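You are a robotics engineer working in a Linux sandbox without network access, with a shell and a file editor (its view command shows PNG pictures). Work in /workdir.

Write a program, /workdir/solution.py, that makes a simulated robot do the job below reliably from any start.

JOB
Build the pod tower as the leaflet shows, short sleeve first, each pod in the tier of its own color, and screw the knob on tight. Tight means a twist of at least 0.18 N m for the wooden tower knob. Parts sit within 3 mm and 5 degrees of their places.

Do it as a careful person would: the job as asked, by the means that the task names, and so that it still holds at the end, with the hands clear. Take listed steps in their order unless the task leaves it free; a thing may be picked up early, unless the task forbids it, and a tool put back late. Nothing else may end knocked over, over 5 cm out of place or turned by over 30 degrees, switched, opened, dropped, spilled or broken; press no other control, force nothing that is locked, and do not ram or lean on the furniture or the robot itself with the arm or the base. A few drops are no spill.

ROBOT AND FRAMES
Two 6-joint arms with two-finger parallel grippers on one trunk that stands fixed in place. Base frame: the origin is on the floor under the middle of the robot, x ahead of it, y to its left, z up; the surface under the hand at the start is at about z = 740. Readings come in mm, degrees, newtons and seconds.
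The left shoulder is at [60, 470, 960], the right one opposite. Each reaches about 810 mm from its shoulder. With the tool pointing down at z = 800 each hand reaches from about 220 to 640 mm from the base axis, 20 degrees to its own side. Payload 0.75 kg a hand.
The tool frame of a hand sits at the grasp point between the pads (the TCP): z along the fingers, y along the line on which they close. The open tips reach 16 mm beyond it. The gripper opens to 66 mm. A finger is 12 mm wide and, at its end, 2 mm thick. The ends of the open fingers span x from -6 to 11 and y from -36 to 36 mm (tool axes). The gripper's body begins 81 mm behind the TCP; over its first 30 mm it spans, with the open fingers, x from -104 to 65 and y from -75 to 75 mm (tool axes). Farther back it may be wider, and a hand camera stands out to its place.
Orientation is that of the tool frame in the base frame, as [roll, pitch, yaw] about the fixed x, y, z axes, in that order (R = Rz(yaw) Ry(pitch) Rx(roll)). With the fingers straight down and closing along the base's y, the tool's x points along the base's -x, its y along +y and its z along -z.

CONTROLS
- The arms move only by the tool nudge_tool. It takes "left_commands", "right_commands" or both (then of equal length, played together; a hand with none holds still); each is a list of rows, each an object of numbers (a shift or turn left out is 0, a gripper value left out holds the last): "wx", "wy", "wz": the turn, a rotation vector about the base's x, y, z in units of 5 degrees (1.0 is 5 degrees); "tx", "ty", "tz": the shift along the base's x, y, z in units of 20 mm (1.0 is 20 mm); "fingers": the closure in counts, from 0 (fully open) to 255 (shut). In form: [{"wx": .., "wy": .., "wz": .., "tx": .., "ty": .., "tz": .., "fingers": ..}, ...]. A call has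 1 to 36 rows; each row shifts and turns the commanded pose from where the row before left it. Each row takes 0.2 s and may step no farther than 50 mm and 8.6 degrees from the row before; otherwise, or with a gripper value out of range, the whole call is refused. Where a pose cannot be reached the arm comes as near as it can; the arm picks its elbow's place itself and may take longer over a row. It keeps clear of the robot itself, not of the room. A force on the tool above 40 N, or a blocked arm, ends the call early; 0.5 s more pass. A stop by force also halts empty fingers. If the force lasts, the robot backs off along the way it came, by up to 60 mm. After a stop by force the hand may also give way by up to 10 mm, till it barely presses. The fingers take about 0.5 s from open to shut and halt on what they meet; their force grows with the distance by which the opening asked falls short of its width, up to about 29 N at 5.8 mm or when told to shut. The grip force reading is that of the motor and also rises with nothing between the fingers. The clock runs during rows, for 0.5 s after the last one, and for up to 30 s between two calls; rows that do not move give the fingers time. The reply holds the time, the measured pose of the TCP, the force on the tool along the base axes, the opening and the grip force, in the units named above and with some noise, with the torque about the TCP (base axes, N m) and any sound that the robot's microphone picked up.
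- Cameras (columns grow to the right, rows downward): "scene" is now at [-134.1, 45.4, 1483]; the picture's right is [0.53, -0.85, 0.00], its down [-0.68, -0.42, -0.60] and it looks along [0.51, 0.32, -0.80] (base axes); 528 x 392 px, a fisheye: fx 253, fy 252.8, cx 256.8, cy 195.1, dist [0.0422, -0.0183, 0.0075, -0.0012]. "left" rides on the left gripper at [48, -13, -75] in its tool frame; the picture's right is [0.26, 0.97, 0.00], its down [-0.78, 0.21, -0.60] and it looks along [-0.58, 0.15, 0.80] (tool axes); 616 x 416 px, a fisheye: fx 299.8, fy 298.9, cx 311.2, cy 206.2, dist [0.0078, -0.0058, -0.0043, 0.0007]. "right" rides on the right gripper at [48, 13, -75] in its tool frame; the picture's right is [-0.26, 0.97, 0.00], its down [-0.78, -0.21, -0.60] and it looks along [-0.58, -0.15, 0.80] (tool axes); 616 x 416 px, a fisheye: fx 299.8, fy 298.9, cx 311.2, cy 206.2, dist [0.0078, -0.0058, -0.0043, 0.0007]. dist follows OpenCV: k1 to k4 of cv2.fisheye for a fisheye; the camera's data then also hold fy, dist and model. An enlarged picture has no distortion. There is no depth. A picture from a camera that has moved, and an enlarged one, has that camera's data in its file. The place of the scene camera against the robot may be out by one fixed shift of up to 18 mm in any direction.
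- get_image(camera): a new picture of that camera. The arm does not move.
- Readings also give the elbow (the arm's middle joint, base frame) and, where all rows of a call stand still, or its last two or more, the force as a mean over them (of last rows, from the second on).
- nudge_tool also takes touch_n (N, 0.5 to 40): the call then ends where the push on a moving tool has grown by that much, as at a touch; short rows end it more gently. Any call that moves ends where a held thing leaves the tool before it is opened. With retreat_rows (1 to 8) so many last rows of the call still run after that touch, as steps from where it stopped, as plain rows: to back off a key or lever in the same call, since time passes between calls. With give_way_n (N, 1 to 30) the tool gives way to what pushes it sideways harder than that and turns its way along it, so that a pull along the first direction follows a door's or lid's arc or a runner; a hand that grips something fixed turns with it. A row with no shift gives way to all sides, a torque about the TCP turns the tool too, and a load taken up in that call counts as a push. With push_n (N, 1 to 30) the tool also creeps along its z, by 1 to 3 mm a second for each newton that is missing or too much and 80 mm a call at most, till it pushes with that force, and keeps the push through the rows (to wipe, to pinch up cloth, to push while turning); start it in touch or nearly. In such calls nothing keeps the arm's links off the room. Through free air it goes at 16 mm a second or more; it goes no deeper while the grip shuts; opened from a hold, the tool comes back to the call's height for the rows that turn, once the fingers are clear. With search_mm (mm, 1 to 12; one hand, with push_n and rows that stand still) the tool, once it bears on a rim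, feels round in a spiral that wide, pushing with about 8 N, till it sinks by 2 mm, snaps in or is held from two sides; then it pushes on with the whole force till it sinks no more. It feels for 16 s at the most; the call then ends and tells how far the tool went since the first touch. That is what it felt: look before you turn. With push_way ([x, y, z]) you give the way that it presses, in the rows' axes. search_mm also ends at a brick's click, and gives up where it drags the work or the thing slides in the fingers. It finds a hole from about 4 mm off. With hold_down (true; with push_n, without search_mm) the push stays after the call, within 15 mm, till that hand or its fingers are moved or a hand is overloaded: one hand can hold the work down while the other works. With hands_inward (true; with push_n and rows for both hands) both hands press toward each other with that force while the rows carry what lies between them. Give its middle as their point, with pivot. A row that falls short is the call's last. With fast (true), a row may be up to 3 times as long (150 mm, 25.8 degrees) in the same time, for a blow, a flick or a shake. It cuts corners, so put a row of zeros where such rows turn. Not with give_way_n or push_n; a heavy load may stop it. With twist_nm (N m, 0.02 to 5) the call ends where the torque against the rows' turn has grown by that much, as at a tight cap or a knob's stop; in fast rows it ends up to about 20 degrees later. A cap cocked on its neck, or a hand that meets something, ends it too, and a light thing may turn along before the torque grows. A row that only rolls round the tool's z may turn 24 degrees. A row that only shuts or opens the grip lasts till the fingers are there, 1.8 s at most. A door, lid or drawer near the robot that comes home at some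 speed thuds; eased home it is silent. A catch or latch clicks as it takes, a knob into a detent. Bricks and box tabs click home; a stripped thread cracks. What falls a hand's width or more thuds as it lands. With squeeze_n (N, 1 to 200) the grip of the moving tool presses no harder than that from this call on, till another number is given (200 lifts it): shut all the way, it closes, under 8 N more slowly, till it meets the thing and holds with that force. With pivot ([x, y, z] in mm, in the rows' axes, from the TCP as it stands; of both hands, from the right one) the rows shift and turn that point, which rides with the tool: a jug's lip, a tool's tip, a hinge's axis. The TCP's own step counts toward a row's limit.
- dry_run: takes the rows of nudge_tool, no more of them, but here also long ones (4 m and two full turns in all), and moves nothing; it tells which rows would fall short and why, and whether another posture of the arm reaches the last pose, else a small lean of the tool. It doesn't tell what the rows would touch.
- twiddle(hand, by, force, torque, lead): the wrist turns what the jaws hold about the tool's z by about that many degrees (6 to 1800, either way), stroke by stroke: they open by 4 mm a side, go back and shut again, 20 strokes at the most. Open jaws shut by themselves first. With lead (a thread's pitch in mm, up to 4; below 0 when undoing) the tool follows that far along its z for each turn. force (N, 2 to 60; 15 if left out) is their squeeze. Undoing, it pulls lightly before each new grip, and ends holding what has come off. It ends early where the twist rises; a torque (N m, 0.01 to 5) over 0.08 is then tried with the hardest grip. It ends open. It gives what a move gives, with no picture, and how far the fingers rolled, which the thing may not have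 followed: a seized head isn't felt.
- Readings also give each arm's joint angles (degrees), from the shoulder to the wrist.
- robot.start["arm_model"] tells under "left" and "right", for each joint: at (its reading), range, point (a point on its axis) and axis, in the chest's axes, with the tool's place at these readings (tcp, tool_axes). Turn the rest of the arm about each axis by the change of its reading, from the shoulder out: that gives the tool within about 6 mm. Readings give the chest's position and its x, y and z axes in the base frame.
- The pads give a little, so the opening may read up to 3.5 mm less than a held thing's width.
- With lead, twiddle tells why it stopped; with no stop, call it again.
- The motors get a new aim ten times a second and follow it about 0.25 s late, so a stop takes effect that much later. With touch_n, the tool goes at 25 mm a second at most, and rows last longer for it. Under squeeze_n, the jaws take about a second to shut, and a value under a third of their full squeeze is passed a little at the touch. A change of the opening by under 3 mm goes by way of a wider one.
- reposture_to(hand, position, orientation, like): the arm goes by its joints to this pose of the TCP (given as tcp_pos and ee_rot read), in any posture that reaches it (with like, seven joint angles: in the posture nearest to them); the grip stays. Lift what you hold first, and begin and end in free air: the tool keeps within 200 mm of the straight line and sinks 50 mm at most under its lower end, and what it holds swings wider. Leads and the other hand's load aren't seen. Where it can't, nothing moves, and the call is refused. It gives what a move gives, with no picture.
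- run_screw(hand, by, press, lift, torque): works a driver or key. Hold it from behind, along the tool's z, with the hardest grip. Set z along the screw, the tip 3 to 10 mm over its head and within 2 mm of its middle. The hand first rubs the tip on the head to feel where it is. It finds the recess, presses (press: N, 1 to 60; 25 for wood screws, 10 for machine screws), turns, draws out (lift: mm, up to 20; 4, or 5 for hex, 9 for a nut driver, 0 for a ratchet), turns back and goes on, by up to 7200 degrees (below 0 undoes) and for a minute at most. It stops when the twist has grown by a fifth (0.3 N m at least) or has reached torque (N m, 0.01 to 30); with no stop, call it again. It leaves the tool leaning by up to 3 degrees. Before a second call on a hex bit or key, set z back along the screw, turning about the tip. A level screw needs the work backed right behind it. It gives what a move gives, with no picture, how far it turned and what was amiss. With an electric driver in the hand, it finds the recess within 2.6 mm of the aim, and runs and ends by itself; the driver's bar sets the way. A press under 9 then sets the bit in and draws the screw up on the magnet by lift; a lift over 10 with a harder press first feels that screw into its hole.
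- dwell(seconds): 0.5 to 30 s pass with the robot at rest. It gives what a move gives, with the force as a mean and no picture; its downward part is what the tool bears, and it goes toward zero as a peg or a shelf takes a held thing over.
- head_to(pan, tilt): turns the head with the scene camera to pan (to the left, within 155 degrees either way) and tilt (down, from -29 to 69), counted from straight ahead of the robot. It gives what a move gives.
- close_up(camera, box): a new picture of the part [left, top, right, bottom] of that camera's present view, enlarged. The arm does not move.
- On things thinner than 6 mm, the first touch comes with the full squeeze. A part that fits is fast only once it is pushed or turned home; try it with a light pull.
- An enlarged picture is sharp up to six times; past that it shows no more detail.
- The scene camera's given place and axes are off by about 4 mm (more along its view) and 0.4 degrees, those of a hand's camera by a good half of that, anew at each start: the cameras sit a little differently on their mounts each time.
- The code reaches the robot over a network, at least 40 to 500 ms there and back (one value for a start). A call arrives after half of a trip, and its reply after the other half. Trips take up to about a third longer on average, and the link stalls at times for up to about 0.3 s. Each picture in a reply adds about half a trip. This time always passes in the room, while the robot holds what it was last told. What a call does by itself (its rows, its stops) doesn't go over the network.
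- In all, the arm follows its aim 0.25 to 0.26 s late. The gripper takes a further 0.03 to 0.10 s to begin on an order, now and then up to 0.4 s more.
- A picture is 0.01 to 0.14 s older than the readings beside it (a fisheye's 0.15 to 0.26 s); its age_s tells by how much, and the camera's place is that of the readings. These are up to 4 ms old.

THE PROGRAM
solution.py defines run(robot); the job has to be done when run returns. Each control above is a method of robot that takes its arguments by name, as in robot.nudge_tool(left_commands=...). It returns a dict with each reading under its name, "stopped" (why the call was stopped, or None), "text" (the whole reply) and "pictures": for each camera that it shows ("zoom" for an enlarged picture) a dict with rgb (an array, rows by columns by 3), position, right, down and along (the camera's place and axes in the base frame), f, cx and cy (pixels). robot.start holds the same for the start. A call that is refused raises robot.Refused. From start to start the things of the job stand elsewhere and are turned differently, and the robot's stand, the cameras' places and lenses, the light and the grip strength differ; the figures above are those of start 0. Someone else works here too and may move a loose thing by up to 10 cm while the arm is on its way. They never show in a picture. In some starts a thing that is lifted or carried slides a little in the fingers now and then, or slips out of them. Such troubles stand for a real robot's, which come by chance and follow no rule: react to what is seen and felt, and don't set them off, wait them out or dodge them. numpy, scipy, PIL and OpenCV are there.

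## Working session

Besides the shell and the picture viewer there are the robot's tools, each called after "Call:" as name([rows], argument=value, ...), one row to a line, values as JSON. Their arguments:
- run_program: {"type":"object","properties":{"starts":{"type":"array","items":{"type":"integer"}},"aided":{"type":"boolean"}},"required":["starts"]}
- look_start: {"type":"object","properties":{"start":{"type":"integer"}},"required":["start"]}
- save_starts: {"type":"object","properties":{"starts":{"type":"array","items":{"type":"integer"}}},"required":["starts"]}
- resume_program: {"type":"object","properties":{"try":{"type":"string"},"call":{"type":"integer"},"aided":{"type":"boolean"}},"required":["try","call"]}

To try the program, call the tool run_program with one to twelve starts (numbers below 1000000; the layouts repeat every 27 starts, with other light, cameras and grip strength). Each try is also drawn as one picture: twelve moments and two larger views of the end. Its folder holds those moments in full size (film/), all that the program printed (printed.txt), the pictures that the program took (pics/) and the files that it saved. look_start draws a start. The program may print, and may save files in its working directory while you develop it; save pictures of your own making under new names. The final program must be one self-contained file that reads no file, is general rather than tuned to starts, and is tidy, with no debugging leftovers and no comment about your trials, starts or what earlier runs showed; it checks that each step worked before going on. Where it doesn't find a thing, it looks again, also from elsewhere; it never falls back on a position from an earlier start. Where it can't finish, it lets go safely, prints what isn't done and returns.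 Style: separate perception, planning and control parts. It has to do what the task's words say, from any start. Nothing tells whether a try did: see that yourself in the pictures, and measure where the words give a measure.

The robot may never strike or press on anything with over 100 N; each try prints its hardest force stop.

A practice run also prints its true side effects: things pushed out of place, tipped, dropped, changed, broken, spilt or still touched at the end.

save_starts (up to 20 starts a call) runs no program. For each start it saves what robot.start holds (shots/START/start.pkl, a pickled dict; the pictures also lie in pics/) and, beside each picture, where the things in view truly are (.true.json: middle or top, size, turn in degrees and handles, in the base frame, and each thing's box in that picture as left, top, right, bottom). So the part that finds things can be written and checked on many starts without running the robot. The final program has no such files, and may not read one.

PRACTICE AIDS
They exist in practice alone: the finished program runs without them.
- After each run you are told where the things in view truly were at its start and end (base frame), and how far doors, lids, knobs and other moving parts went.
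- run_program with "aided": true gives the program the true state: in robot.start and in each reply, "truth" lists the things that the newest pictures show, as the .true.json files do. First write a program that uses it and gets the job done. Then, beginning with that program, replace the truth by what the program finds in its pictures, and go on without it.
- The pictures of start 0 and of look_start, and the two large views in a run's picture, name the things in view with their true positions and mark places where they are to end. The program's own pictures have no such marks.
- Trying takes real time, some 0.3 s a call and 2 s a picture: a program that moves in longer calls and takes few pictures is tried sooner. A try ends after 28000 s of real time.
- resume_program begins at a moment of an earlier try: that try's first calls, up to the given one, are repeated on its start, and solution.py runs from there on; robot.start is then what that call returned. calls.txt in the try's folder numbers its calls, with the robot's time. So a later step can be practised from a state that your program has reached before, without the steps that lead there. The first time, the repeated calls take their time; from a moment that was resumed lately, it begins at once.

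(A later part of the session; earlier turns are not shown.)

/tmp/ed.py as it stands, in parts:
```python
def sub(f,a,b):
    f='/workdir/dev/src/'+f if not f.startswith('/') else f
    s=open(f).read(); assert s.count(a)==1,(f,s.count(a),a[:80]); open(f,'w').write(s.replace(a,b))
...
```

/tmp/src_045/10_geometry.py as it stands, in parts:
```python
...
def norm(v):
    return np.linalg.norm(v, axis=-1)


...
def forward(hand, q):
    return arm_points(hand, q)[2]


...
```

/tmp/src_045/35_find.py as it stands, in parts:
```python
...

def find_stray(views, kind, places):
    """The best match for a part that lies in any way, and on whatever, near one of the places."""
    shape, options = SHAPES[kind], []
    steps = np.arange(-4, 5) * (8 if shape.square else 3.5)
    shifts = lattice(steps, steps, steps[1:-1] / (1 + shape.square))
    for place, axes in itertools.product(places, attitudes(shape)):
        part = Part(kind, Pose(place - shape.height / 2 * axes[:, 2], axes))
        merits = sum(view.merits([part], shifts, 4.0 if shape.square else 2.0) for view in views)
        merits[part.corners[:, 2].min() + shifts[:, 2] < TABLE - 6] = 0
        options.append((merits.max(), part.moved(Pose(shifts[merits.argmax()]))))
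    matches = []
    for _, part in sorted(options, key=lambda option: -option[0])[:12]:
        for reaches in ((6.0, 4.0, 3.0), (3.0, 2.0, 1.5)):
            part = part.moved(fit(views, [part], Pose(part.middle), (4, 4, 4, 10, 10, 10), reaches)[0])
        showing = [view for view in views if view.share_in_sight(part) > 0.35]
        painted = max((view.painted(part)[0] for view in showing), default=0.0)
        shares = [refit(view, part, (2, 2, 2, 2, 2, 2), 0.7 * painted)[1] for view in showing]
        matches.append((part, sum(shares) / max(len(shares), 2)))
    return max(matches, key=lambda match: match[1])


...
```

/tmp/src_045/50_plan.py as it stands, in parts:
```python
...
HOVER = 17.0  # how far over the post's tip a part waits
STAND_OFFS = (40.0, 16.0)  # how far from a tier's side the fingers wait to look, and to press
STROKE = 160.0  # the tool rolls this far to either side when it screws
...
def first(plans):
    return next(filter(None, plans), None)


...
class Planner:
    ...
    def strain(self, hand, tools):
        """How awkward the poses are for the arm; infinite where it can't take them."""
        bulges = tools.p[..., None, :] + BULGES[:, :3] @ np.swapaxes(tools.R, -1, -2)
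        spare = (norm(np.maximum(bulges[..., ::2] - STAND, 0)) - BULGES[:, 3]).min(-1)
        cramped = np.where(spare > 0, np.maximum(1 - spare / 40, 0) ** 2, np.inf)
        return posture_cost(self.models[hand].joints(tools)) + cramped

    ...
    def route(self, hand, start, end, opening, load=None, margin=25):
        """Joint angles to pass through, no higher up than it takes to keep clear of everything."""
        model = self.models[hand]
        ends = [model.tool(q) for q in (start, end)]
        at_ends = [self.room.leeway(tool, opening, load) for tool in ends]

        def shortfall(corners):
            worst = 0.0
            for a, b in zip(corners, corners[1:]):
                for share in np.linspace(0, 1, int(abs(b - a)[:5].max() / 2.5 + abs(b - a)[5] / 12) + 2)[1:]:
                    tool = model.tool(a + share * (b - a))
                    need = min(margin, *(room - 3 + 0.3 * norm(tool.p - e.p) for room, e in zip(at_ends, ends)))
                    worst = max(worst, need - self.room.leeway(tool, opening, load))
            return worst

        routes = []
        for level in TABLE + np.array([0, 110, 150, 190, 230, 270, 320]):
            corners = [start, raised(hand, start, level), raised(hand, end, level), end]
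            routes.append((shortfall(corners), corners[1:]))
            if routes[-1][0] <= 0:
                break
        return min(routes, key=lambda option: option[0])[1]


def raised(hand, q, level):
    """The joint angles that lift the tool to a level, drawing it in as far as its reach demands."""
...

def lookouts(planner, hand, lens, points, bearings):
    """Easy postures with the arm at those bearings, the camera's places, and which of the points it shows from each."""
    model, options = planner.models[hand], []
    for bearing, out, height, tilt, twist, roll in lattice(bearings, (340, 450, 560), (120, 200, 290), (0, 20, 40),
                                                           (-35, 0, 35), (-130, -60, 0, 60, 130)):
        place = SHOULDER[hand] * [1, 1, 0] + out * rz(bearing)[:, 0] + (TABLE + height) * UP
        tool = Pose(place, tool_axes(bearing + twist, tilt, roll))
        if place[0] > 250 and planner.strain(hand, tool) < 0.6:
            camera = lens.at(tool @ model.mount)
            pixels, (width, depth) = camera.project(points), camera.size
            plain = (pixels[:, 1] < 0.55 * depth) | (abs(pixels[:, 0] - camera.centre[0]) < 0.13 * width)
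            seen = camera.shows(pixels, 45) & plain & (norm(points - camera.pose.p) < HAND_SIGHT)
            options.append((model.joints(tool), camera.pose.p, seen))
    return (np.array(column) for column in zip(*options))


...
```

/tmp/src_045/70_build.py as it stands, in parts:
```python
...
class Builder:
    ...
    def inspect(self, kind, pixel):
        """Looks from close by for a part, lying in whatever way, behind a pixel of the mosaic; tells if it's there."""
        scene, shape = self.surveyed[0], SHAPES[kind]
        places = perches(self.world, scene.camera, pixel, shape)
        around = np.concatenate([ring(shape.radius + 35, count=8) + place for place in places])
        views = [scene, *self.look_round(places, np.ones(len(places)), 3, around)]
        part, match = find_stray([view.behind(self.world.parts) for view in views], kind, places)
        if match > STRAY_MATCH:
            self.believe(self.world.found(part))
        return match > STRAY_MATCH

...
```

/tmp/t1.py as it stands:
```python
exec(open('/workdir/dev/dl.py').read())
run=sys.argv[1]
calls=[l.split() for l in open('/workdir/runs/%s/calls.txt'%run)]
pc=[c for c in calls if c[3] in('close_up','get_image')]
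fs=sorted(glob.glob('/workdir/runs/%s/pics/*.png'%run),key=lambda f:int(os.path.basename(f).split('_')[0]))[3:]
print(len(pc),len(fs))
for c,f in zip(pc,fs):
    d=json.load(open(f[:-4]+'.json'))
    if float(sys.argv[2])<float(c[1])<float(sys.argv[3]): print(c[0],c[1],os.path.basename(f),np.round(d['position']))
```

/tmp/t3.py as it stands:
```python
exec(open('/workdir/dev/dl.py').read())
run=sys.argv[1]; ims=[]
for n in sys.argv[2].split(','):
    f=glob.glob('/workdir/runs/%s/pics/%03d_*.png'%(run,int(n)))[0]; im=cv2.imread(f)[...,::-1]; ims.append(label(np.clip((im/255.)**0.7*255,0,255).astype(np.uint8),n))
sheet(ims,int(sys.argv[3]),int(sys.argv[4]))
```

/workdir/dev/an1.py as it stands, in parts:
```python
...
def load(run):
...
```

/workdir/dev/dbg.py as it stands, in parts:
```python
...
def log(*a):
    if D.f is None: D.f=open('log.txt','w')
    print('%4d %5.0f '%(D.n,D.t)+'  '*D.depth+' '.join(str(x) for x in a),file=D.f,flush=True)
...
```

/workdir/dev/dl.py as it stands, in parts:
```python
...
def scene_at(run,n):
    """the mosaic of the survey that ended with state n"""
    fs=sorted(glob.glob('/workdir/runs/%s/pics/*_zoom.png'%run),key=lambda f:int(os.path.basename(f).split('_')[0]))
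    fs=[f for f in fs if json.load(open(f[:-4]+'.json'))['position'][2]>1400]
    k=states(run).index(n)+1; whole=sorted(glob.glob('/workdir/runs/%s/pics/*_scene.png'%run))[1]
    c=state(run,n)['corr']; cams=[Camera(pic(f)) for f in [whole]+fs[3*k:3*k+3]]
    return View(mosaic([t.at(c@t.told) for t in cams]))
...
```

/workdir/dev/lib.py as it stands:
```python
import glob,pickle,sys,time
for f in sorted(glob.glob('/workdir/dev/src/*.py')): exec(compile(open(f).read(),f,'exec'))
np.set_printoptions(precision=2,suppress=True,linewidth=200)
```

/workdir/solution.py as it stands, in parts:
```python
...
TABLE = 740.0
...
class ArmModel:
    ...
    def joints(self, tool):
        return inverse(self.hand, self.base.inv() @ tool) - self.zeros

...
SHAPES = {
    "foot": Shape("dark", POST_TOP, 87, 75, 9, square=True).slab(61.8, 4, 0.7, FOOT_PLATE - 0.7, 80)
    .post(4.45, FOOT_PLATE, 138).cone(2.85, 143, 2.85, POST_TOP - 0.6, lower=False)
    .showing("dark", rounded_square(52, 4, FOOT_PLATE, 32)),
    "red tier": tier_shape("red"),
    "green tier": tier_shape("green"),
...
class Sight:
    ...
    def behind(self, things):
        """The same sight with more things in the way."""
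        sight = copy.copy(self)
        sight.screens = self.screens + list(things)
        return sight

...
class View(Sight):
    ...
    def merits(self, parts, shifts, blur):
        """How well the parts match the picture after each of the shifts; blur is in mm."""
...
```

View /tmp/o.png

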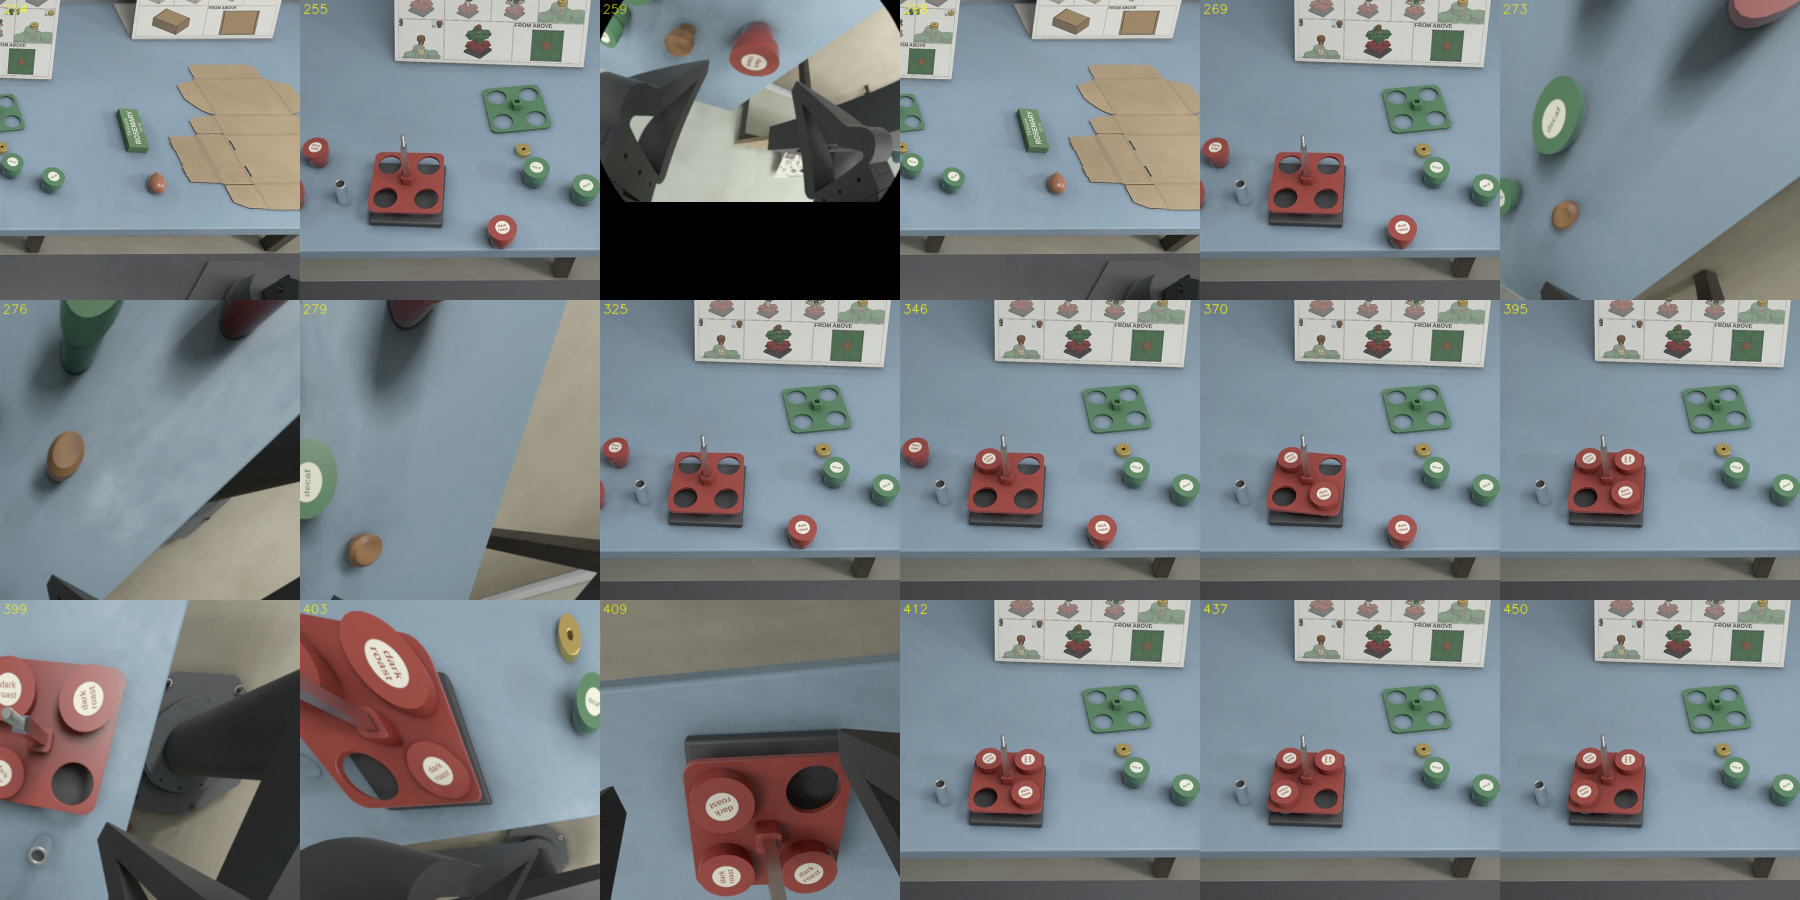

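```bash
cd /workdir; python /tmp/t1.py 045_start213 900 1500 | awk '{printf "%s %s %s %s %s %s %s| ", $1,$2,$3,$4,$5,$6,$7}' | sed 's/_zoom.png/z/g; s/\[-1[0-9][0-9]\. *-*[0-9]*\. *14[0-9][0-9]\.\]/S/g' | cut -c1-4000; echo; grep -h -B3 -A4 "pod slipped" runs/03[5-9]*/log.txt | cut -c1-230 | head -40; grep -n "MOVES" dev/dbg.py | cut -c1-260
```

```text
313 313     | 411 903.9 459_left.png [555. 579. 930.] | 415 913.6 464_right.png [ 563. -370. 1018.]| 419 924.5 468_left.png [490. 171. 930.] | 422 933.8 471_left.png [ 338. 539. 1006.]| 424 939.0 473z S | 425 939.2 474z S | 426 939.5 475z S | 429 947.6 478_right.png [ 472. -194. 909.]| 443 968.1 493_right.png [ 351. -22. 1010.]| 453 985.0 503z S | 454 985.3 504z S | 455 985.5 505z S | 458 995.4 508_left.png [566. 396. 867.] | 465 1015.5 516_left.png [411. 25. 974.] | 477 1034.8 528z S | 478 1035.0 529z S | 479 1035.3 530z S | 482 1044.8 533_left.png [499. 181. 849.] | 489 1061.9 540_left.png [315. -71. 960.] | 501 1081.6 553z S | 502 1081.9 554z S | 503 1082.1 555z S | 506 1093.0 558z [ 478. -295. 1013.]| 509 1098.4 561z [ 352. -268. 944.]| 512 1103.5 564z [ 622. -325. 938.]| 515 1119.9 567z [ 336. -99. 1114.]| 519 1130.5 572z [ 449. -74. 1110.]| 523 1145.6 576z [ 390. 39. 1114.]| 527 1169.6 580z [ 423. -230. 1118.]| 530 1176.0 583z [ 308. -154. 1103.]| 533 1182.6 587z [ 488. -275. 1016.]| 536 1212.2 590_right.png [ 347. -406. 1019.]| 540 1221.5 594_left.png [424. 92. 936.] | 544 1233.0 598_right.png [ 611. -538. 1111.]| 548 1244.3 602_left.png [ 526. 169. 1027.]| 552 1254.4 607_right.png [ 513. -194. 944.]| 556 1265.8 611_left.png [402. 385. 945.] | 559 1274.7 614_left.png [574. 598. 938.] | 562 1280.9 617_left.png [300. 128. 934.] | 566 1290.6 621_right.png [ 562. -368. 1017.]| 570 1299.9 625_left.png [ 593. 329. 1019.]|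 572 1304.0 627z S | 573 1304.2 628z S | 574 1304.5 629z S | 577 1315.4 633z [ 476. -295. 1012.]| 580 1320.8 636z [ 353. -269. 944.]| 583 1326.0 639z [ 621. -326. 937.]| 586 1342.3 642z [ 336. -97. 1115.]| 590 1353.1 646z [ 449. -77. 1109.]| 594 1368.0 650z [ 389. 41. 1115.]| 598 1392.1 655z [ 423. -231. 1115.]| 601 1398.4 658z [ 306. -152. 1106.]| 604 1405.0 661z [ 490. -274. 1018.]| 607 1426.3 664_right.png [ 347. -408. 1018.]| 611 1437.0 668_left.png [423. 95. 935.] | 615 1448.3 672_right.png [ 611. -539. 1114.]| 619 1461.0 677_left.png [ 526. 169. 1027.]| 623 1471.1 681_right.png [ 512. -194. 944.]| 627 1483.1 685_left.png [403. 384. 945.] | 630 1491.9 688_left.png [574. 597. 938.] | 633 1498.1 691_left.png [298. 128. 934.] | 

  60   214   settle  => True miss [ 0.9  0.3 -1.3] 
  61   216   fingers  => 44.7 
  62   218 place Pl(left table [440. 360. 740.] rel0)
  64   226   SETBACK the red pod slipped out of the fingers
  68   230 survey  => tower 1 loose 14 missing [] | foot err [ 0.3  2.2 -0. ] yaw 0.5 skews [] | FALLEN red pod@[428.3 354.8 754.9] lean 75 change 1593 (2s)
  68   230 choose_site  => Site([370.  75. 740.] left ['red pod', 'short sleeve']) 
  68   230 plan_nearing  => T(red pod@[375.8 160.  740. ] tilt0 cost0.0 Pl(left table [320. 240. 740.] rel0)) 
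  68   230 pick T(red pod@[375.8 160.  740. ] tilt0 cost0.0 Pl(left table [320. 240. 740.] rel0))
--
 260   652 place Pl(left tier [379.  127.2 759. ] rel6)
 261   655   STOP stopped in row 11 (left hand): the held thing left the tool; the commanded pose is now the measured one
 261   655   NOTE heard thud
 262   657   SETBACK the red pod slipped out of the fingers
 266   662 survey  => tower 5 loose 10 missing [] | foot err [-1.1  2.3 -0. ] yaw 0.4 skews ['-1.2/-1.0'] | FALLEN red pod@[322.1   4.4 784. ] lean 180 change 2222 (3s)
 266   662 pick T(red pod@[ 400.2 -403.5  740. ] tilt50 cost2.4 Pl(right tier [436.7  91.3 759. ] rel6))
 269   675   sight_part red pod@[ 400.2 -403.5  740. ] => 0.84 moved [-0.   0.6 -0.1] err [ 3.2  3.1 -0.1] 
 271   680   settle  => True miss [0.2 0.7 0.3] 
--
 356   693 place Pl(left tier [417.7 117.5 837. ] rel6)
 357   698   STOP stopped in row 17 (left hand): the held thing left the tool; the commanded pose is now the measured one
 357   698   NOTE heard thud
 358   699   SETBACK the green pod slipped out of the fingers
 362   705 survey  => tower 9 loose 6 missing [] | foot err [4.9 2.7 0. ] yaw 0.9 skews ['0.3/0.0', '0.0/0.0'] | FALLEN green pod@[364.3 426.  754.9] lean 75 change 96 (3s)
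 362   705 pick T(green pod@[319.2 -83.2 740. ] tilt20 cost0.9 Pl(left tier [332.  74. 837.] rel6))
 365   716   sight_part green pod@[319.2 -83.2 740. ] => 0.87 moved [0.1 1.1 0.4] err [5.3 2.9 0.4] 
 369   721   settle  => True miss [-0.  -0.9 -0.6] 
--
 460  1120 place Pl(left tier [341.3  36.2 837. ] rel3)
 461  1123   STOP stopped in row 11 (left hand): the held thing left the tool; the commanded pose is now the measured one
 461  1123   NOTE heard thud
 462  1125   SETBACK the green pod slipped out of the fingers
 466  1128 survey  => tower 9 loose 6 missing [] | foot err [-5.1  0.3  0. ] yaw 0.3 skews ['-0.6/0.0', '0.1/0.0'] | FALLEN green pod@[509.4 278.8 754.9] lean 75 change 340 (3s)
 466  1128 pick T(green pod@[360.  327.8 740. ] tilt0 cost0.6 Pl(left tier [394.5 116.3 837. ] rel3))
 469  1141   sight_part green pod@[360.  327.8 740. ] => 0.97 moved [-0.2 -0.9  1.8] err [-6.2 -0.1  1.8] 
 471  1146   settle  => True miss [-0.3  0.3  0.2] 
--
 284   578 place Pl(left tier [ 370.9 -108.5  759. ] rel3)
 285   581   STOP stopped in row 11 (left hand): the held thing left the tool; the commanded pose is now the measured one
 285   581   NOTE heard thud
 286   582   SETBACK the red pod slipped out of the fingers
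121:AIMED={}; FUMBLE={}; MAXF=5; LIMIT=2200; KEEP=True; MOVES=[]
166:        MOVES.append((D.n,s.hand,q0,np.array(path),aim,slack,s.q,contact,s.load and s.load.kind,rest,r,s.reply[s.hand+'_ft_force'],s.reply[s.hand+'_ft_torque'])); return r
192:    pickle.dump(MOVES,open('moves.pkl','wb'))
```

```bash
cd /workdir; cat > /tmp/t4.py <<'E'
exec(open('/workdir/dev/dl.py').read())
import re
out=[]
for d in sorted(glob.glob('/workdir/runs/0*/moves.pkl')):
    d=os.path.dirname(d)
    try: M=pickle.load(open(d+'/moves.pkl','rb')); L=open(d+'/log.txt').read().split('\n')
    except Exception: continue
    for i,l in enumerate(L):
        m=re.search(r'^ *(\d+) +\d+ +SETBACK the (.*) slipped',l)
        if not m: continue
        n,kind=int(m[1]),m[2]
        mv=[x for x in M if x[0]<=n and len(x)>8 and x[8]==kind]
        if not mv: continue
        x=mv[-1]; hand=x[1]; p=forward(hand,x[6]).p; p0=forward(hand,x[2]).p
        forced=any('FUMBLE' in k for k in L[max(0,i-6):i])
        path=np.array([forward(hand,q).p for q in x[3]]) if len(x[3]) else np.array([p])
        k=norm(path-p).argmin(); v=(path[min(k+1,len(path)-1)]-path[max(k-1,0)])/0.4
        sv=next((k for k in L[i:] if ' survey ' in k),'')
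        e=re.findall(r'FALLEN %s@\[ *([-\d.]+) +([-\d.]+) +([-\d.]+) *\] lean (\d+)'%kind,sv)
        t=re.findall(r'\(\[([-\d.]+), ([-\d.]+), ([-\d.]+)\], (\d+)\)',sv.split('TRUE')[1]) if 'TRUE' in sv else []
        cands=np.array([[float(a) for a in c] for c in e+t]).reshape(-1,4)
        c=[c for c in cands if c[3]>3 or len(cands)==1]
        end=min(c,key=lambda c:norm(c[:2]-p[:2])) if c else None
        print(os.path.basename(d),n,kind,'F' if forced else 'N','at',p.round(),'v',v.round(),'end',None if end is None else end.round(),'' if end is None else 'dist %.0f'%norm(end[:2]-p[:2]))
E
python /tmp/t4.py | grep -v " F " | sort -k3,4 | cut -c1-150; python /tmp/t1.py 045_start213 600 905 | awk '{printf "%s %s %s %s %s %s %s| ", $1,$2,$3,$4,$5,$6,$7}' | sed 's/_zoom.png/z/g; s/\[-1[0-9][0-9]\. *-*[0-9]*\. *14[0-9][0-9]\.\]/S/g' | cut -c1-4000
```

```text
036_start128 468 ferrule N at [ 321. -260.  806.] v [-0.  0. 11.] end None 
036_start129 560 ferrule N at [ 426. -202.  965.] v [-30.  82.   0.] end None 
037_start133 507 ferrule N at [ 316.  515. 1073.] v [-106.   96.   17.] end None 
037_start133 526 ferrule N at [ 283.  543. 1082.] v [-6.  3.  0.] end [132. 619.  11.   0.] dist 169
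038_start139 397 ferrule N at [363. -48. 799.] v [ 0.  0. 11.] end None 
039_start146 605 ferrule N at [415.  39. 947.] v [-41.  78. -35.] end None 
025_start4 412 green pod N at [ 414. -323. 1002.] v [ 40.  94. -25.] end None 
031_start112 328 green pod N at [ 446.  312. 1009.] v [-7.  3. 31.] end [485. 304. 755.  75.] dist 40
039_start145 358 green pod N at [372. 379. 975.] v [ 44. -74.   4.] end [364. 426. 755.  75.] dist 48
039_start146 462 green pod N at [ 497.  269. 1010.] v [ -5. -16.   8.] end [509. 279. 755.  75.] dist 16
027_start6 374 green tier N at [ 604. -220.  820.] v [ 50. -51.   6.] end None 
036_start128 334 green tier N at [605. -90. 966.] v [-4. -1. 27.] end None 
039_start146 418 green tier N at [572. -73. 811.] v [ 0. -0. 28.] end None 
039_start147 395 green tier N at [ 476. -230.  865.] v [-75.  79.  64.] end None 
025_start6 117 knob N at [520. 368. 817.] v [ -3.   1. -29.] end None 
038_start142 447 knob N at [422. 257. 871.] v [ -1. -39.  17.] end None 
036_start127 111 long sleeve N at [376.   7. 828.] v [ 0.  0. 11.] end None 
037_start133 329 long sleeve N at [410. 450. 970.] v [ 20. -64.   3.] end None 
039_start145 60 long sleeve N at [451. 106. 893.] v [26. 47.  1.] end None 
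032_start118 184 red pod N at [ 352. -168.  834.] v [-0. -0.  3.] end [ 327. -230.  755.   75.] dist 67
036_start128 64 red pod N at [439. 356. 834.] v [ -3.   1. -73.] end [428. 355. 755.  75.] dist 11
038_start140 262 red pod N at [389. -53. 978.] v [ 9. 40.  7.] end [322.   4. 784. 180.] dist 88
039_start147 286 red pod N at [ 316.  361. 1009.] v [ 6. -4.  4.] end [231. 278. 784. 180.] dist 118
030_start102 202 red tier N at [534.  78. 896.] v [ -93. -149.   62.] end None 
032_start114 249 red tier N at [445. 212. 820.] v [ 25. 124. 106.] end [432. 228. 771.   1.] dist 21
032_start114 276 red tier N at [447. 275. 878.] v [ 19. 108.  92.] end [500. 334. 762.   0.] dist 80
036_start127 57 red tier N at [606. 185. 888.] v [ 5. 64. -7.] end None 
036_start129 196 red tier N at [455. -27. 931.] v [-6. -6.  3.] end [471. -10. 760.   7.] dist 23
036_start129 224 red tier N at [474.  -5. 827.] v [-0. -0. 27.] end [472. -11. 760.   7.] dist 6
038_start142 147 red tier N at [451. 193. 909.] v [ -7.   4. 100.] end None 
029_start7 120 short sleeve N at [ 314. -188.  936.] v [ 46. 147.  22.] end [ 404. -333.  756.   90.] dist 170
030_start102 161 short sleeve N at [394. 109. 928.] v [ -7. -59.  -3.] end None 
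032_start118 124 short sleeve N at [372.  86. 881.] v [0. 0. 0.] end [354. 159. 761.   0.] dist 74
037_start133 193 short sleeve N at [349.  87. 882.] v [0. 0. 0.] end None 
313 313     | 280 617.8 321_left.png [315. -70. 883.] | 292 640.3 334z S | 293 640.5 335z S | 294 640.8 336z S | 297 650.1 339_right.png [297. 42. 871.] | 305 663.4 348z [ 328. -129. 1033.]| 307 666.1 350z [ 344. -40. 1029.]| 309 668.6 352z [ 344. -98. 1016.]| 317 677.0 360z [339. -98. 991.] | 323 692.4 367z S | 324 692.6 368z S | 325 692.8 369z S | 328 700.9 372_right.png [ 568. -241. 856.]| 334 714.5 378z [344. 11. 973.] | 336 721.1 380z [ 343. -168. 966.]| 338 724.2 382_right.png [342. -76. 997.] | 343 730.2 388_right.png [340. -79. 970.] | 349 743.4 394z S | 350 743.6 395z S | 351 743.8 396z S | 354 754.9 399_right.png [ 506. -311. 910.]| 361 770.5 407z S | 362 770.7 408z S | 363 770.9 409z S | 366 781.1 412_right.png [ 458. -311. 908.]| 374 796.8 420z S | 375 797.0 421z S | 376 797.3 422z S | 379 808.2 425z [ 476. -294. 1011.]| 382 813.6 429z [ 354. -269. 944.]| 385 818.8 432z [ 620. -326. 939.]| 388 837.1 435_right.png [ 344. -406. 1014.]| 392 848.3 439_left.png [302. 128. 937.] | 396 859.3 444_right.png [ 611. -537. 1114.]| 400 874.2 448_left.png [613. 422. 939.] | 404 886.1 452_right.png [ 511. -249. 921.]| 408 898.6 456_left.png [394. 459. 938.] | 411 903.9 459_left.png [555. 579. 930.] | 
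```

```bash
cd /workdir; awk '$1>=352 && $1<=376 {printf "%s:%s ",$1,$2}' runs/045_start213/calls.txt; echo; awk '$1>=221 && $1<=232 {printf "%s:%s ",$1,$2}' runs/045_start216/calls.txt; python /tmp/t3.py 045_start213 394,395,399,407,408,412,420,421 4 440; python /tmp/t4.py | grep " F " | grep "pod\|knob\|sleeve" | sort -k3,4 | cut -c1-150
```

```text
352:748.0 353:754.7 354:754.9 355:757.4 356:758.3 357:759.8 358:762.4 359:763.6 360:770.3 361:770.5 362:770.7 363:770.9 364:775.9 365:781.0 366:781.1 367:783.7 368:784.7 369:786.3 370:788.4 371:791.9 372:793.2 373:796.7 374:796.8 375:797.0 376:797.3 
221:537.2 222:543.7 223:543.9 224:546.6 225:547.6 226:549.2 227:551.4 228:555.5 229:556.9 230:561.8 231:562.0 232:562.4 030_start100 259 green pod F at [442.  93. 962.] v [ 0. -3.  4.] end [512.   7. 776. 180.] dist 111
030_start100 321 green pod F at [ 411. -134.  933.] v [-2.  4.  5.] end [507.   7. 798. 180.] dist 170
030_start100 64 green pod F at [577. 176. 834.] v [ 1. -3. -1.] end [533. 258. 761.  77.] dist 93
030_start101 220 green pod F at [326.  16. 868.] v [  0.  -0. -64.] end None 
030_start101 252 green pod F at [340. 114. 865.] v [ -3.   3. -86.] end [353. 115. 798.  36.] dist 13
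030_start102 342 green pod F at [318. -38. 884.] v [ -0.  -0. -18.] end [ 78. 102. 160.  77.] dist 278
030_start102 421 green pod F at [338. -37. 999.] v [-6.  6.  1.] end [ 57. 102. 155.  77.] dist 313
030_start102 476 green pod F at [311. -21. 991.] v [-2. -1.  4.] end [128. 116.  66.  77.] dist 229
030_start102 506 green pod F at [387. -84. 991.] v [-6.  2.  3.] end [ 269. -357.   26.   77.] dist 298
030_start103 517 green pod F at [279. 165. 901.] v [-4. -3.  4.] end [195. 259. 760. 129.] dist 127
030_start103 548 green pod F at [ 415. -123.  953.] v [-4.  6.  1.] end [ 417. -116.  890.    4.] dist 7
030_start104 401 green pod F at [352.  73. 980.] v [  0.  -0. -77.] end [322.  75. 887.  77.] dist 30
030_start104 523 green pod F at [338.  23. 980.] v [-1.  2.  1.] end [326.  67. 887.  77.] dist 45
030_start104 555 green pod F at [400. 140. 965.] v [-3. -4.  5.] end [325.  69. 887.  77.] dist 103
030_start104 582 green pod F at [378.  70. 978.] v [ 20. -33. -87.] end [402.  70. 887.  77.] dist 24
030_start104 607 green pod F at [367. 131. 946.] v [ -0.  -0. -72.] end None 
032_start117 495 green pod F at [ 325. -195.  831.] v [-7.  1. -0.] end [ 354. -198.  755.   75.] dist 29
032_start117 69 green pod F at [561. 251. 832.] v [ -2.   1. -74.] end [544. 256. 768.   0.] dist 18
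032_start119 427 green pod F at [411.  77. 966.] v [-4. -6.  1.] end [556. 435. 755.  75.] dist 387
032_start119 80 green pod F at [599. 330. 832.] v [ -2.   1. -78.] end [540. 454. 784. 180.] dist 137
042_start150 90 green pod F at [370. -17. 892.] v [-5. 59. -2.] end [475.   4. 755.  75.] dist 107
029_start7 96 knob F at [ 550. -146.  864.] v [-42. -92.  19.] end [ 572. -130.  755.   71.] dist 28
030_start100 290 knob F at [ 570. -210.  815.] v [-2.  7. -0.] end [ 589. -200.  756.   67.] dist 22
030_start101 309 knob F at [ 401.   39. 1000.] v [-0. -2.  1.] end None 
030_start102 459 knob F at [ 455. -369.  940.] v [-0. -6.  5.] end [ 445. -372.  750.   72.] dist 11
030_start103 474 knob F at [ 384. -120.  959.] v [-3.  5.  3.] end [ 491. -168.  755.   71.] dist 117
030_start104 376 knob F at [322. 100. 940.] v [ 0. -5.  0.] end [103. 397.  20.  69.] dist 369
032_start114 121 knob F at [435. 161. 947.] v [ -0.   0. -67.] end [438. 162. 771.   0.] dist 3
032_start115 477 knob F at [353. -14. 956.] v [-6.  5.  1.] end [469.  27. 772. 135.] dist 123
032_start116 113 knob F at [351. -11. 839.] v [  0.  -0. -26.] end [355. -20. 801.   0.] dist 10
032_start116 607 knob F at [385. 120. 964.] v [-5. -6.  4.] end [382. 117. 899.   0.] dist 4
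032_start117 587 knob F at [382.  30. 962.] v [ -0.  -0. -35.] end [401.  25. 897.  70.] dist 20
039_start144 477 knob F at [475. 303. 861.] v [   5. -101.   42.] end None 
039_start146 96 knob F at [488. 205. 890.] v [ -5. 119.  -1.] end [473. 227. 750.  90.] dist 27
039_start147 76 knob F at [ 334. -138.  818.] v [-20.  -9.   1.] end None 
029_start4 618 long sleeve F at [432. 116. 987.] v [3. 4. 0.] end [447. 197. 750.  90.] dist 82
030_start100 151 long sleeve F at [600. 211. 852.] v [4. 7. 1.] end [533. 258. 761.  77.] dist 82
030_start101 238 long sleeve F at [296.  25. 988.] v [ -0.   0. -66.] end [758. 255. 750.  90.] dist 516
030_start102 398 long sleeve F at [328. -19. 963.] v [-2. -3.  3.] end [762.  84. 750.  90.] dist 445
032_start117 336 long sleeve F at [ 328. -199.  829.] v [-2. -4. -0.] end [ 327. -201.  779.    0.] dist 2
032_start118 63 long sleeve F at [513. 117. 875.] v [  9.  -7. -47.] end [ 794. -160.  750.   90.] dist 394
032_start119 361 long sleeve F at [382.  64. 973.] v [ -1.   1. -48.] end None 
039_start143 318 long sleeve F at [363. 387. 930.] v [ 3. -9.  8.] end None 
039_start147 355 long sleeve F at [389. -64. 974.] v [ -0.   0. -88.] end [534.  25. 750.  90.] dist 169
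039_start148 243 long sleeve F at [341.  39. 977.] v [-22.  53.  24.] end [420.  10. 750.  90.] dist 84
039_start148 348 long sleeve F at [372.   7. 934.] v [-9. 39. 58.] end [369.   9. 750.  90.] dist 4
042_start208 121 long sleeve F at [510. 308. 817.] v [ -1.   0. -19.] end None 
029_start4 469 red pod F at [ 433. -182.  914.] v [ 2. 86. -9.] end [ 355. -120.  784.  180.] dist 100
030_start100 125 red pod F at [372.   7. 892.] v [-4. -6.  3.] end [533. 258. 761.  77.] dist 298
030_start100 94 red pod F at [ 510. -424.  874.] v [  0.   0. -47.] end [ 532. -473.  755.   75.] dist 53
030_start101 277 red pod F at [299. 213. 878.] v [  0.   0. -37.] end [-359.  601.   26.   77.] dist 764
030_start101 325 red pod F at [ 380. -300.  848.] v [ -2.  -1. -55.] end [-380.  601.   21.   77.] dist 1179
030_start101 359 red pod F at [318. 419. 849.] v [ 0. -0. -5.] end [-380.  601.   21.   77.] dist 722
032_start115 209 red pod F at [274. 288. 870.] v [  0.  -0. -52.] end [287. 274. 755.  75.] dist 19
032_start116 359 red pod F at [ 587. -195.  830.] v [ -2.  -1. -80.] end [ 615. -203.  763.   90.] dist 29
032_start118 243 red pod F at [336. 158. 978.] v [ -0.  -0. -84.] end [ 48. 100. 161.  77.] dist 293
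032_start119 223 red pod F at [389. 113. 929.] v [-5. -6.  3.] end [407. 213. 784. 180.] dist 102
042_start149 63 red pod F at [ 436. -231.  832.] v [  7. -18.   0.] end [ 453. -198.  755.   75.] dist 37
029_start25 166 short sleeve F at [424. 288. 904.] v [ -7.   4. 106.] end None 
029_start25 181 short sleeve F at [375.  78. 959.] v [  0.  -0. -27.] end [ 244. -106.  750.   90.] dist 227
029_start4 399 short sleeve F at [412. -35. 900.] v [-6. 88. 22.] end [ 464. -182.  750.   90.] dist 156
030_start100 351 short sleeve F at [ 403.  -59. 1067.] v [-1.  2.  5.] end [357. -79. 750.  90.] dist 50
039_start146 177 short sleeve F at [371.  31. 971.] v [  1.  -5. -18.] end [302.  52. 750.  90.] dist 72
042_start150 76 short sleeve F at [ 381. -243.  811.] v [-12.  -8.   0.] end None 
042_start151 95 short sleeve F at [303.  81. 904.] v [ -3.   4. 157.] end None 
042_start208 191 short sleeve F at [371.  20. 883.] v [-0. 44. 34.] end [354.  27. 750.  90.] dist 18
042_start208 248 short sleeve F at [413.  86. 933.] v [-0. -0. -1.] end None 
```

View /tmp/o.png

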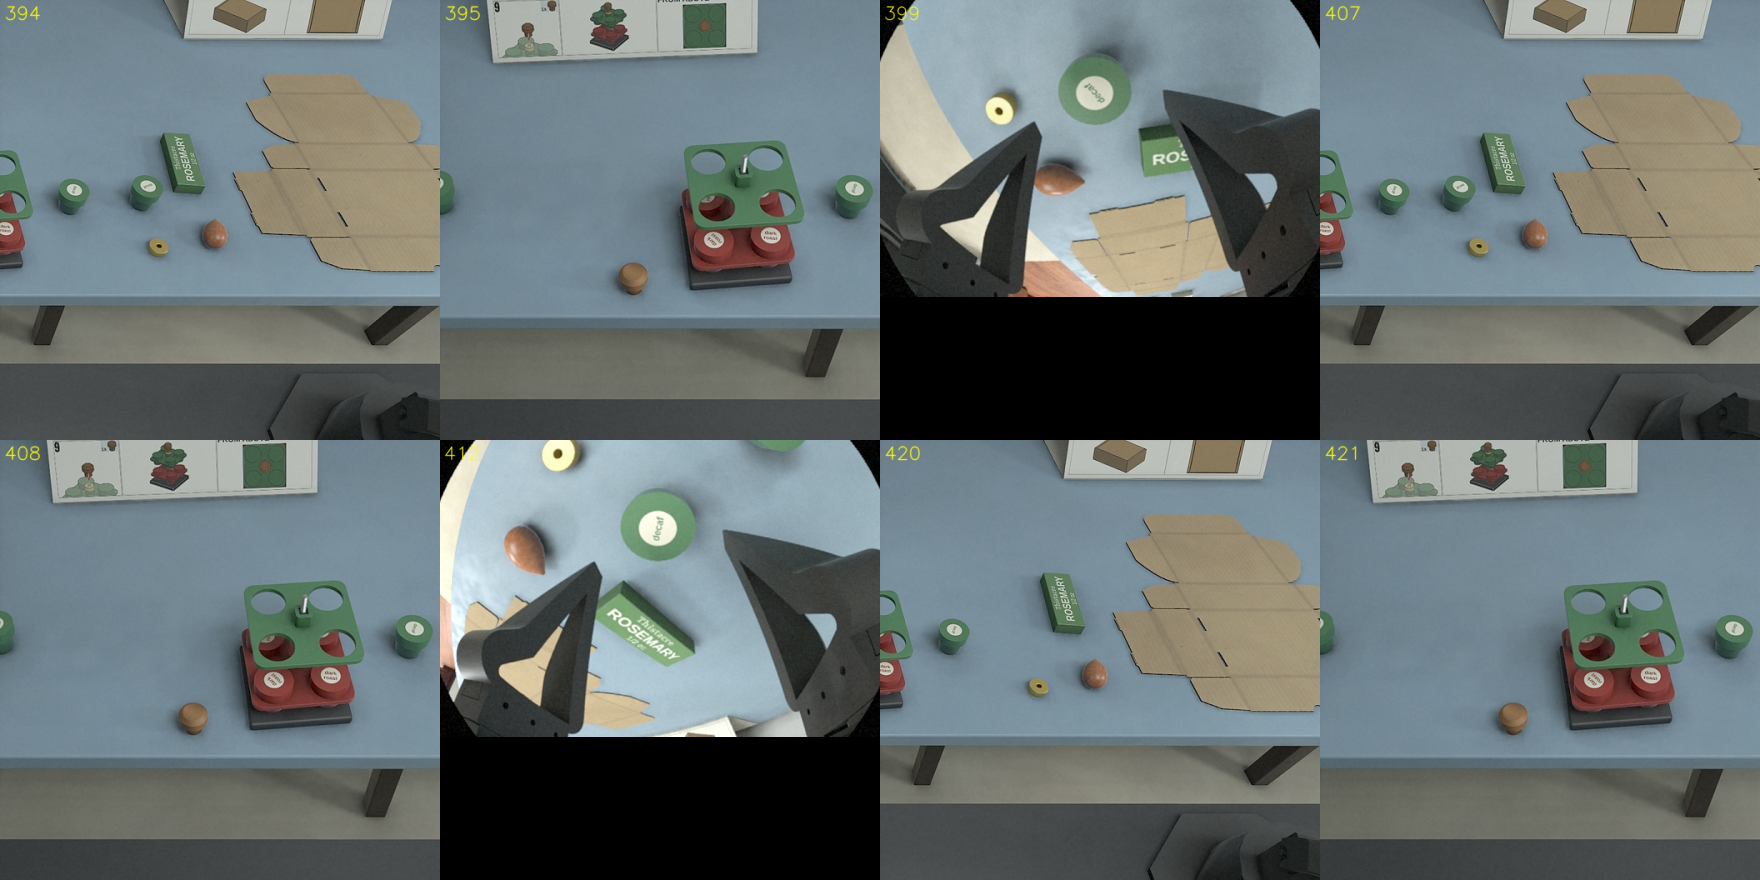

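```bash
cd /workdir; for s in 212 213 214 215 216 217; do d=runs/045_start$s; echo $s $(stat -c %y $d/solution.py | cut -c12-19) $(ls -t $d/pics/*.png | tail -1 | xargs stat -c %y | cut -c12-19) $(stat -c %y $d/film.png | cut -c12-19); done; nproc
cat > /tmp/e3.py <<'E'
exec(open('/tmp/ed.py').read())
sub('35_find.py','''def find_stray(views, kind, places):
    """The best match for a part that lies in any way, and on whatever, near one of the places."""
    shape, options = SHAPES[kind], []
''','''def find_stray(views, kind, places, known):
    """The best match for a part that lies in any way, and on whatever, near one of the places; not a known one."""
    shape, options, views = SHAPES[kind], [], [view.behind(known) for view in views]
    twins = np.array([part.middle for part in known if part.kind == kind]).reshape(-1, 1, 3)
''')
sub('35_find.py','''        merits[part.corners[:, 2].min() + shifts[:, 2] < TABLE - 6] = 0
''','''        merits[part.corners[:, 2].min() + shifts[:, 2] < TABLE - 6] = 0
        merits[(norm(twins - place - shifts) < shape.radius).any(0)] = 0
''')
sub('35_find.py','''        matches.append((part, sum(shares) / max(len(shares), 2)))
''','''        matches.append((part, sum(shares) / max(len(shares), 2) * (norm(twins - part.middle) > shape.radius).all()))
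''')
sub('70_build.py','''find_stray([view.behind(self.world.parts) for view in views], kind, places)''','''find_stray(views, kind, places, self.world.parts)''')
sub('50_plan.py','''STAND_OFFS = (40.0''','''ROUTE_LEVELS = TABLE + np.array([0, 110, 150, 190, 210, 230, 250, 270, 320])  # of the tool, when it travels
STAND_OFFS = (40.0''')
sub('50_plan.py','''        for level in TABLE + np.array([0, 110, 150, 190, 230, 270, 320]):
            corners = [start, raised(hand, start, level), raised(hand, end, level), end]
            routes.append((shortfall(corners), corners[1:]))
            if routes[-1][0] <= 0:
                break
        return min(routes, key=lambda option: option[0])[1]
''','''        for level in ROUTE_LEVELS:
            corners = [start, raised(hand, start, level), raised(hand, end, level), end]
            routes.append((shortfall(corners), corners[1:]))
            if routes[-1][0] <= 0:
                lower = self.late_climbs(hand, corners) if load else []
                return next((route for route in lower if shortfall(route) <= 0), corners)[1:]
        return min(routes, key=lambda option: option[0])[1]

    def late_climbs(self, hand, corners):
        """Variants of a route that keep a load low, where a fall does least harm, and climb late; the lowest first."""
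        start, _, top, end = corners
        model, routes = self.models[hand], []
        level = forward(hand, top).p[2]
        for low, share in itertools.product(ROUTE_LEVELS[1:3], (0.85, 0.7, 0.55, 0.4, 0.25)):
            tool = model.tool(start + share * (end - start))
            tool.p[2] = low
            if model.tool(start).p[2] < low < level - 30 and np.isfinite(self.strain(hand, tool)):
                foot = model.joints(tool)
                routes += [[start, raised(hand, start, low), foot, climbed, top, end]
                           for climbed in (foot, raised(hand, foot, level)) if abs(foot - start - share * (end - start)).max() < 45]
        return sorted((route for route in routes if loftiness(hand, route) < loftiness(hand, corners)),
                      key=lambda route: loftiness(hand, route))
''')
sub('50_plan.py','''def lookouts(planner, hand''','''def loftiness(hand, corners):
    """The square of the tool's height over the table, summed along a route."""
    places = np.array([forward(hand, q).p for a, b in zip(corners, corners[1:]) for q in np.linspace(a, b, 3)])
    return norm(np.diff(places, axis=0)) @ ((places[1:, 2] + places[:-1, 2]) / 2 - TABLE) ** 2


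def lookouts(planner, hand''')
E
python /tmp/e3.py; grep -n "find_stray" dev/dbg.py | cut -c1-250; sed -n 150,168p dev/dbg.py | cut -c1-220
```

```text
212 13:23:27 00:00:00 00:00:00
213 13:23:52 00:00:00 00:00:00
214 13:23:26 00:00:00 00:00:00
215 13:23:25 00:00:00 00:00:00
216 13:23:24 00:00:00 00:00:00
217 13:23:52 00:00:00 00:00:00
2
158:    trace(None,'find_stray',lambda a,r:'%.2f %s %s places %d'%(r[1],show(r[0]),cmp(r[0]),len(a[2]))+keep('stray',a,r),False); trace(Builder,'inspect')
                tool=arm.tool.shifted((t.middle+[*rng.uniform(-1,1,2)*(t.shape.radius*0.55),0]-mid)*[1,1,0]); need=rng.uniform(9,25)
                while s.planner.room.leeway(tool,arm.opening+22,arm.load)<need and tool.p[2]<1100: tool=tool.shifted(5*UP)
                if s.planner.strain(arm.hand,tool)<3:
                    D.fumbles+=1; s.travel(arm,arm.model.joints(tool)); log('FUMBLE over',show(t),'from',arm.load.moved(arm.tool).middle)
                    arm.fingers(min(66,arm.load.shape.width+22)); arm.fingers(0); s.require(arm,True,''); break
        D.fresh=False
        return pl(s,placing)
    Builder.place=place
    trace(None,'find_stray',lambda a,r:'%.2f %s %s places %d'%(r[1],show(r[0]),cmp(r[0]),len(a[2]))+keep('stray',a,r),False); trace(Builder,'inspect')
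    for n in ('plan_nearing','plan_making_room','plan_standing','plan_moving_out','plan_setting_down'): trace(None,n,lambda a,r:show(r),False)
    trace(Builder,'square_up'); trace(Builder,'doubt'); trace(Arm,'haul',lambda a,r:'miss %s'%(a[0].tool.p-a[1].p),False)
    fo=Arm.follow
    def follow(s,path,rest=0,contact=False,**o):
        if not np.isfinite(path).all(): log('NAN PATH'); return False
        q0=s.q; _,aim,slack=s.rows_along(path); r=fo(s,path,rest,contact,**o)
        if len(path)==1 and contact and rest==2 or len(path)==0: log('creep q5 %.1f twist %.2f'%(s.q[5],s.twist))
        MOVES.append((D.n,s.hand,q0,np.array(path),aim,slack,s.q,contact,s.load and s.load.kind,rest,r,s.reply[s.hand+'_ft_force'],s.reply[s.hand+'_ft_torque'])); return r
    Arm.follow=follow
    init=Builder.__init__
```

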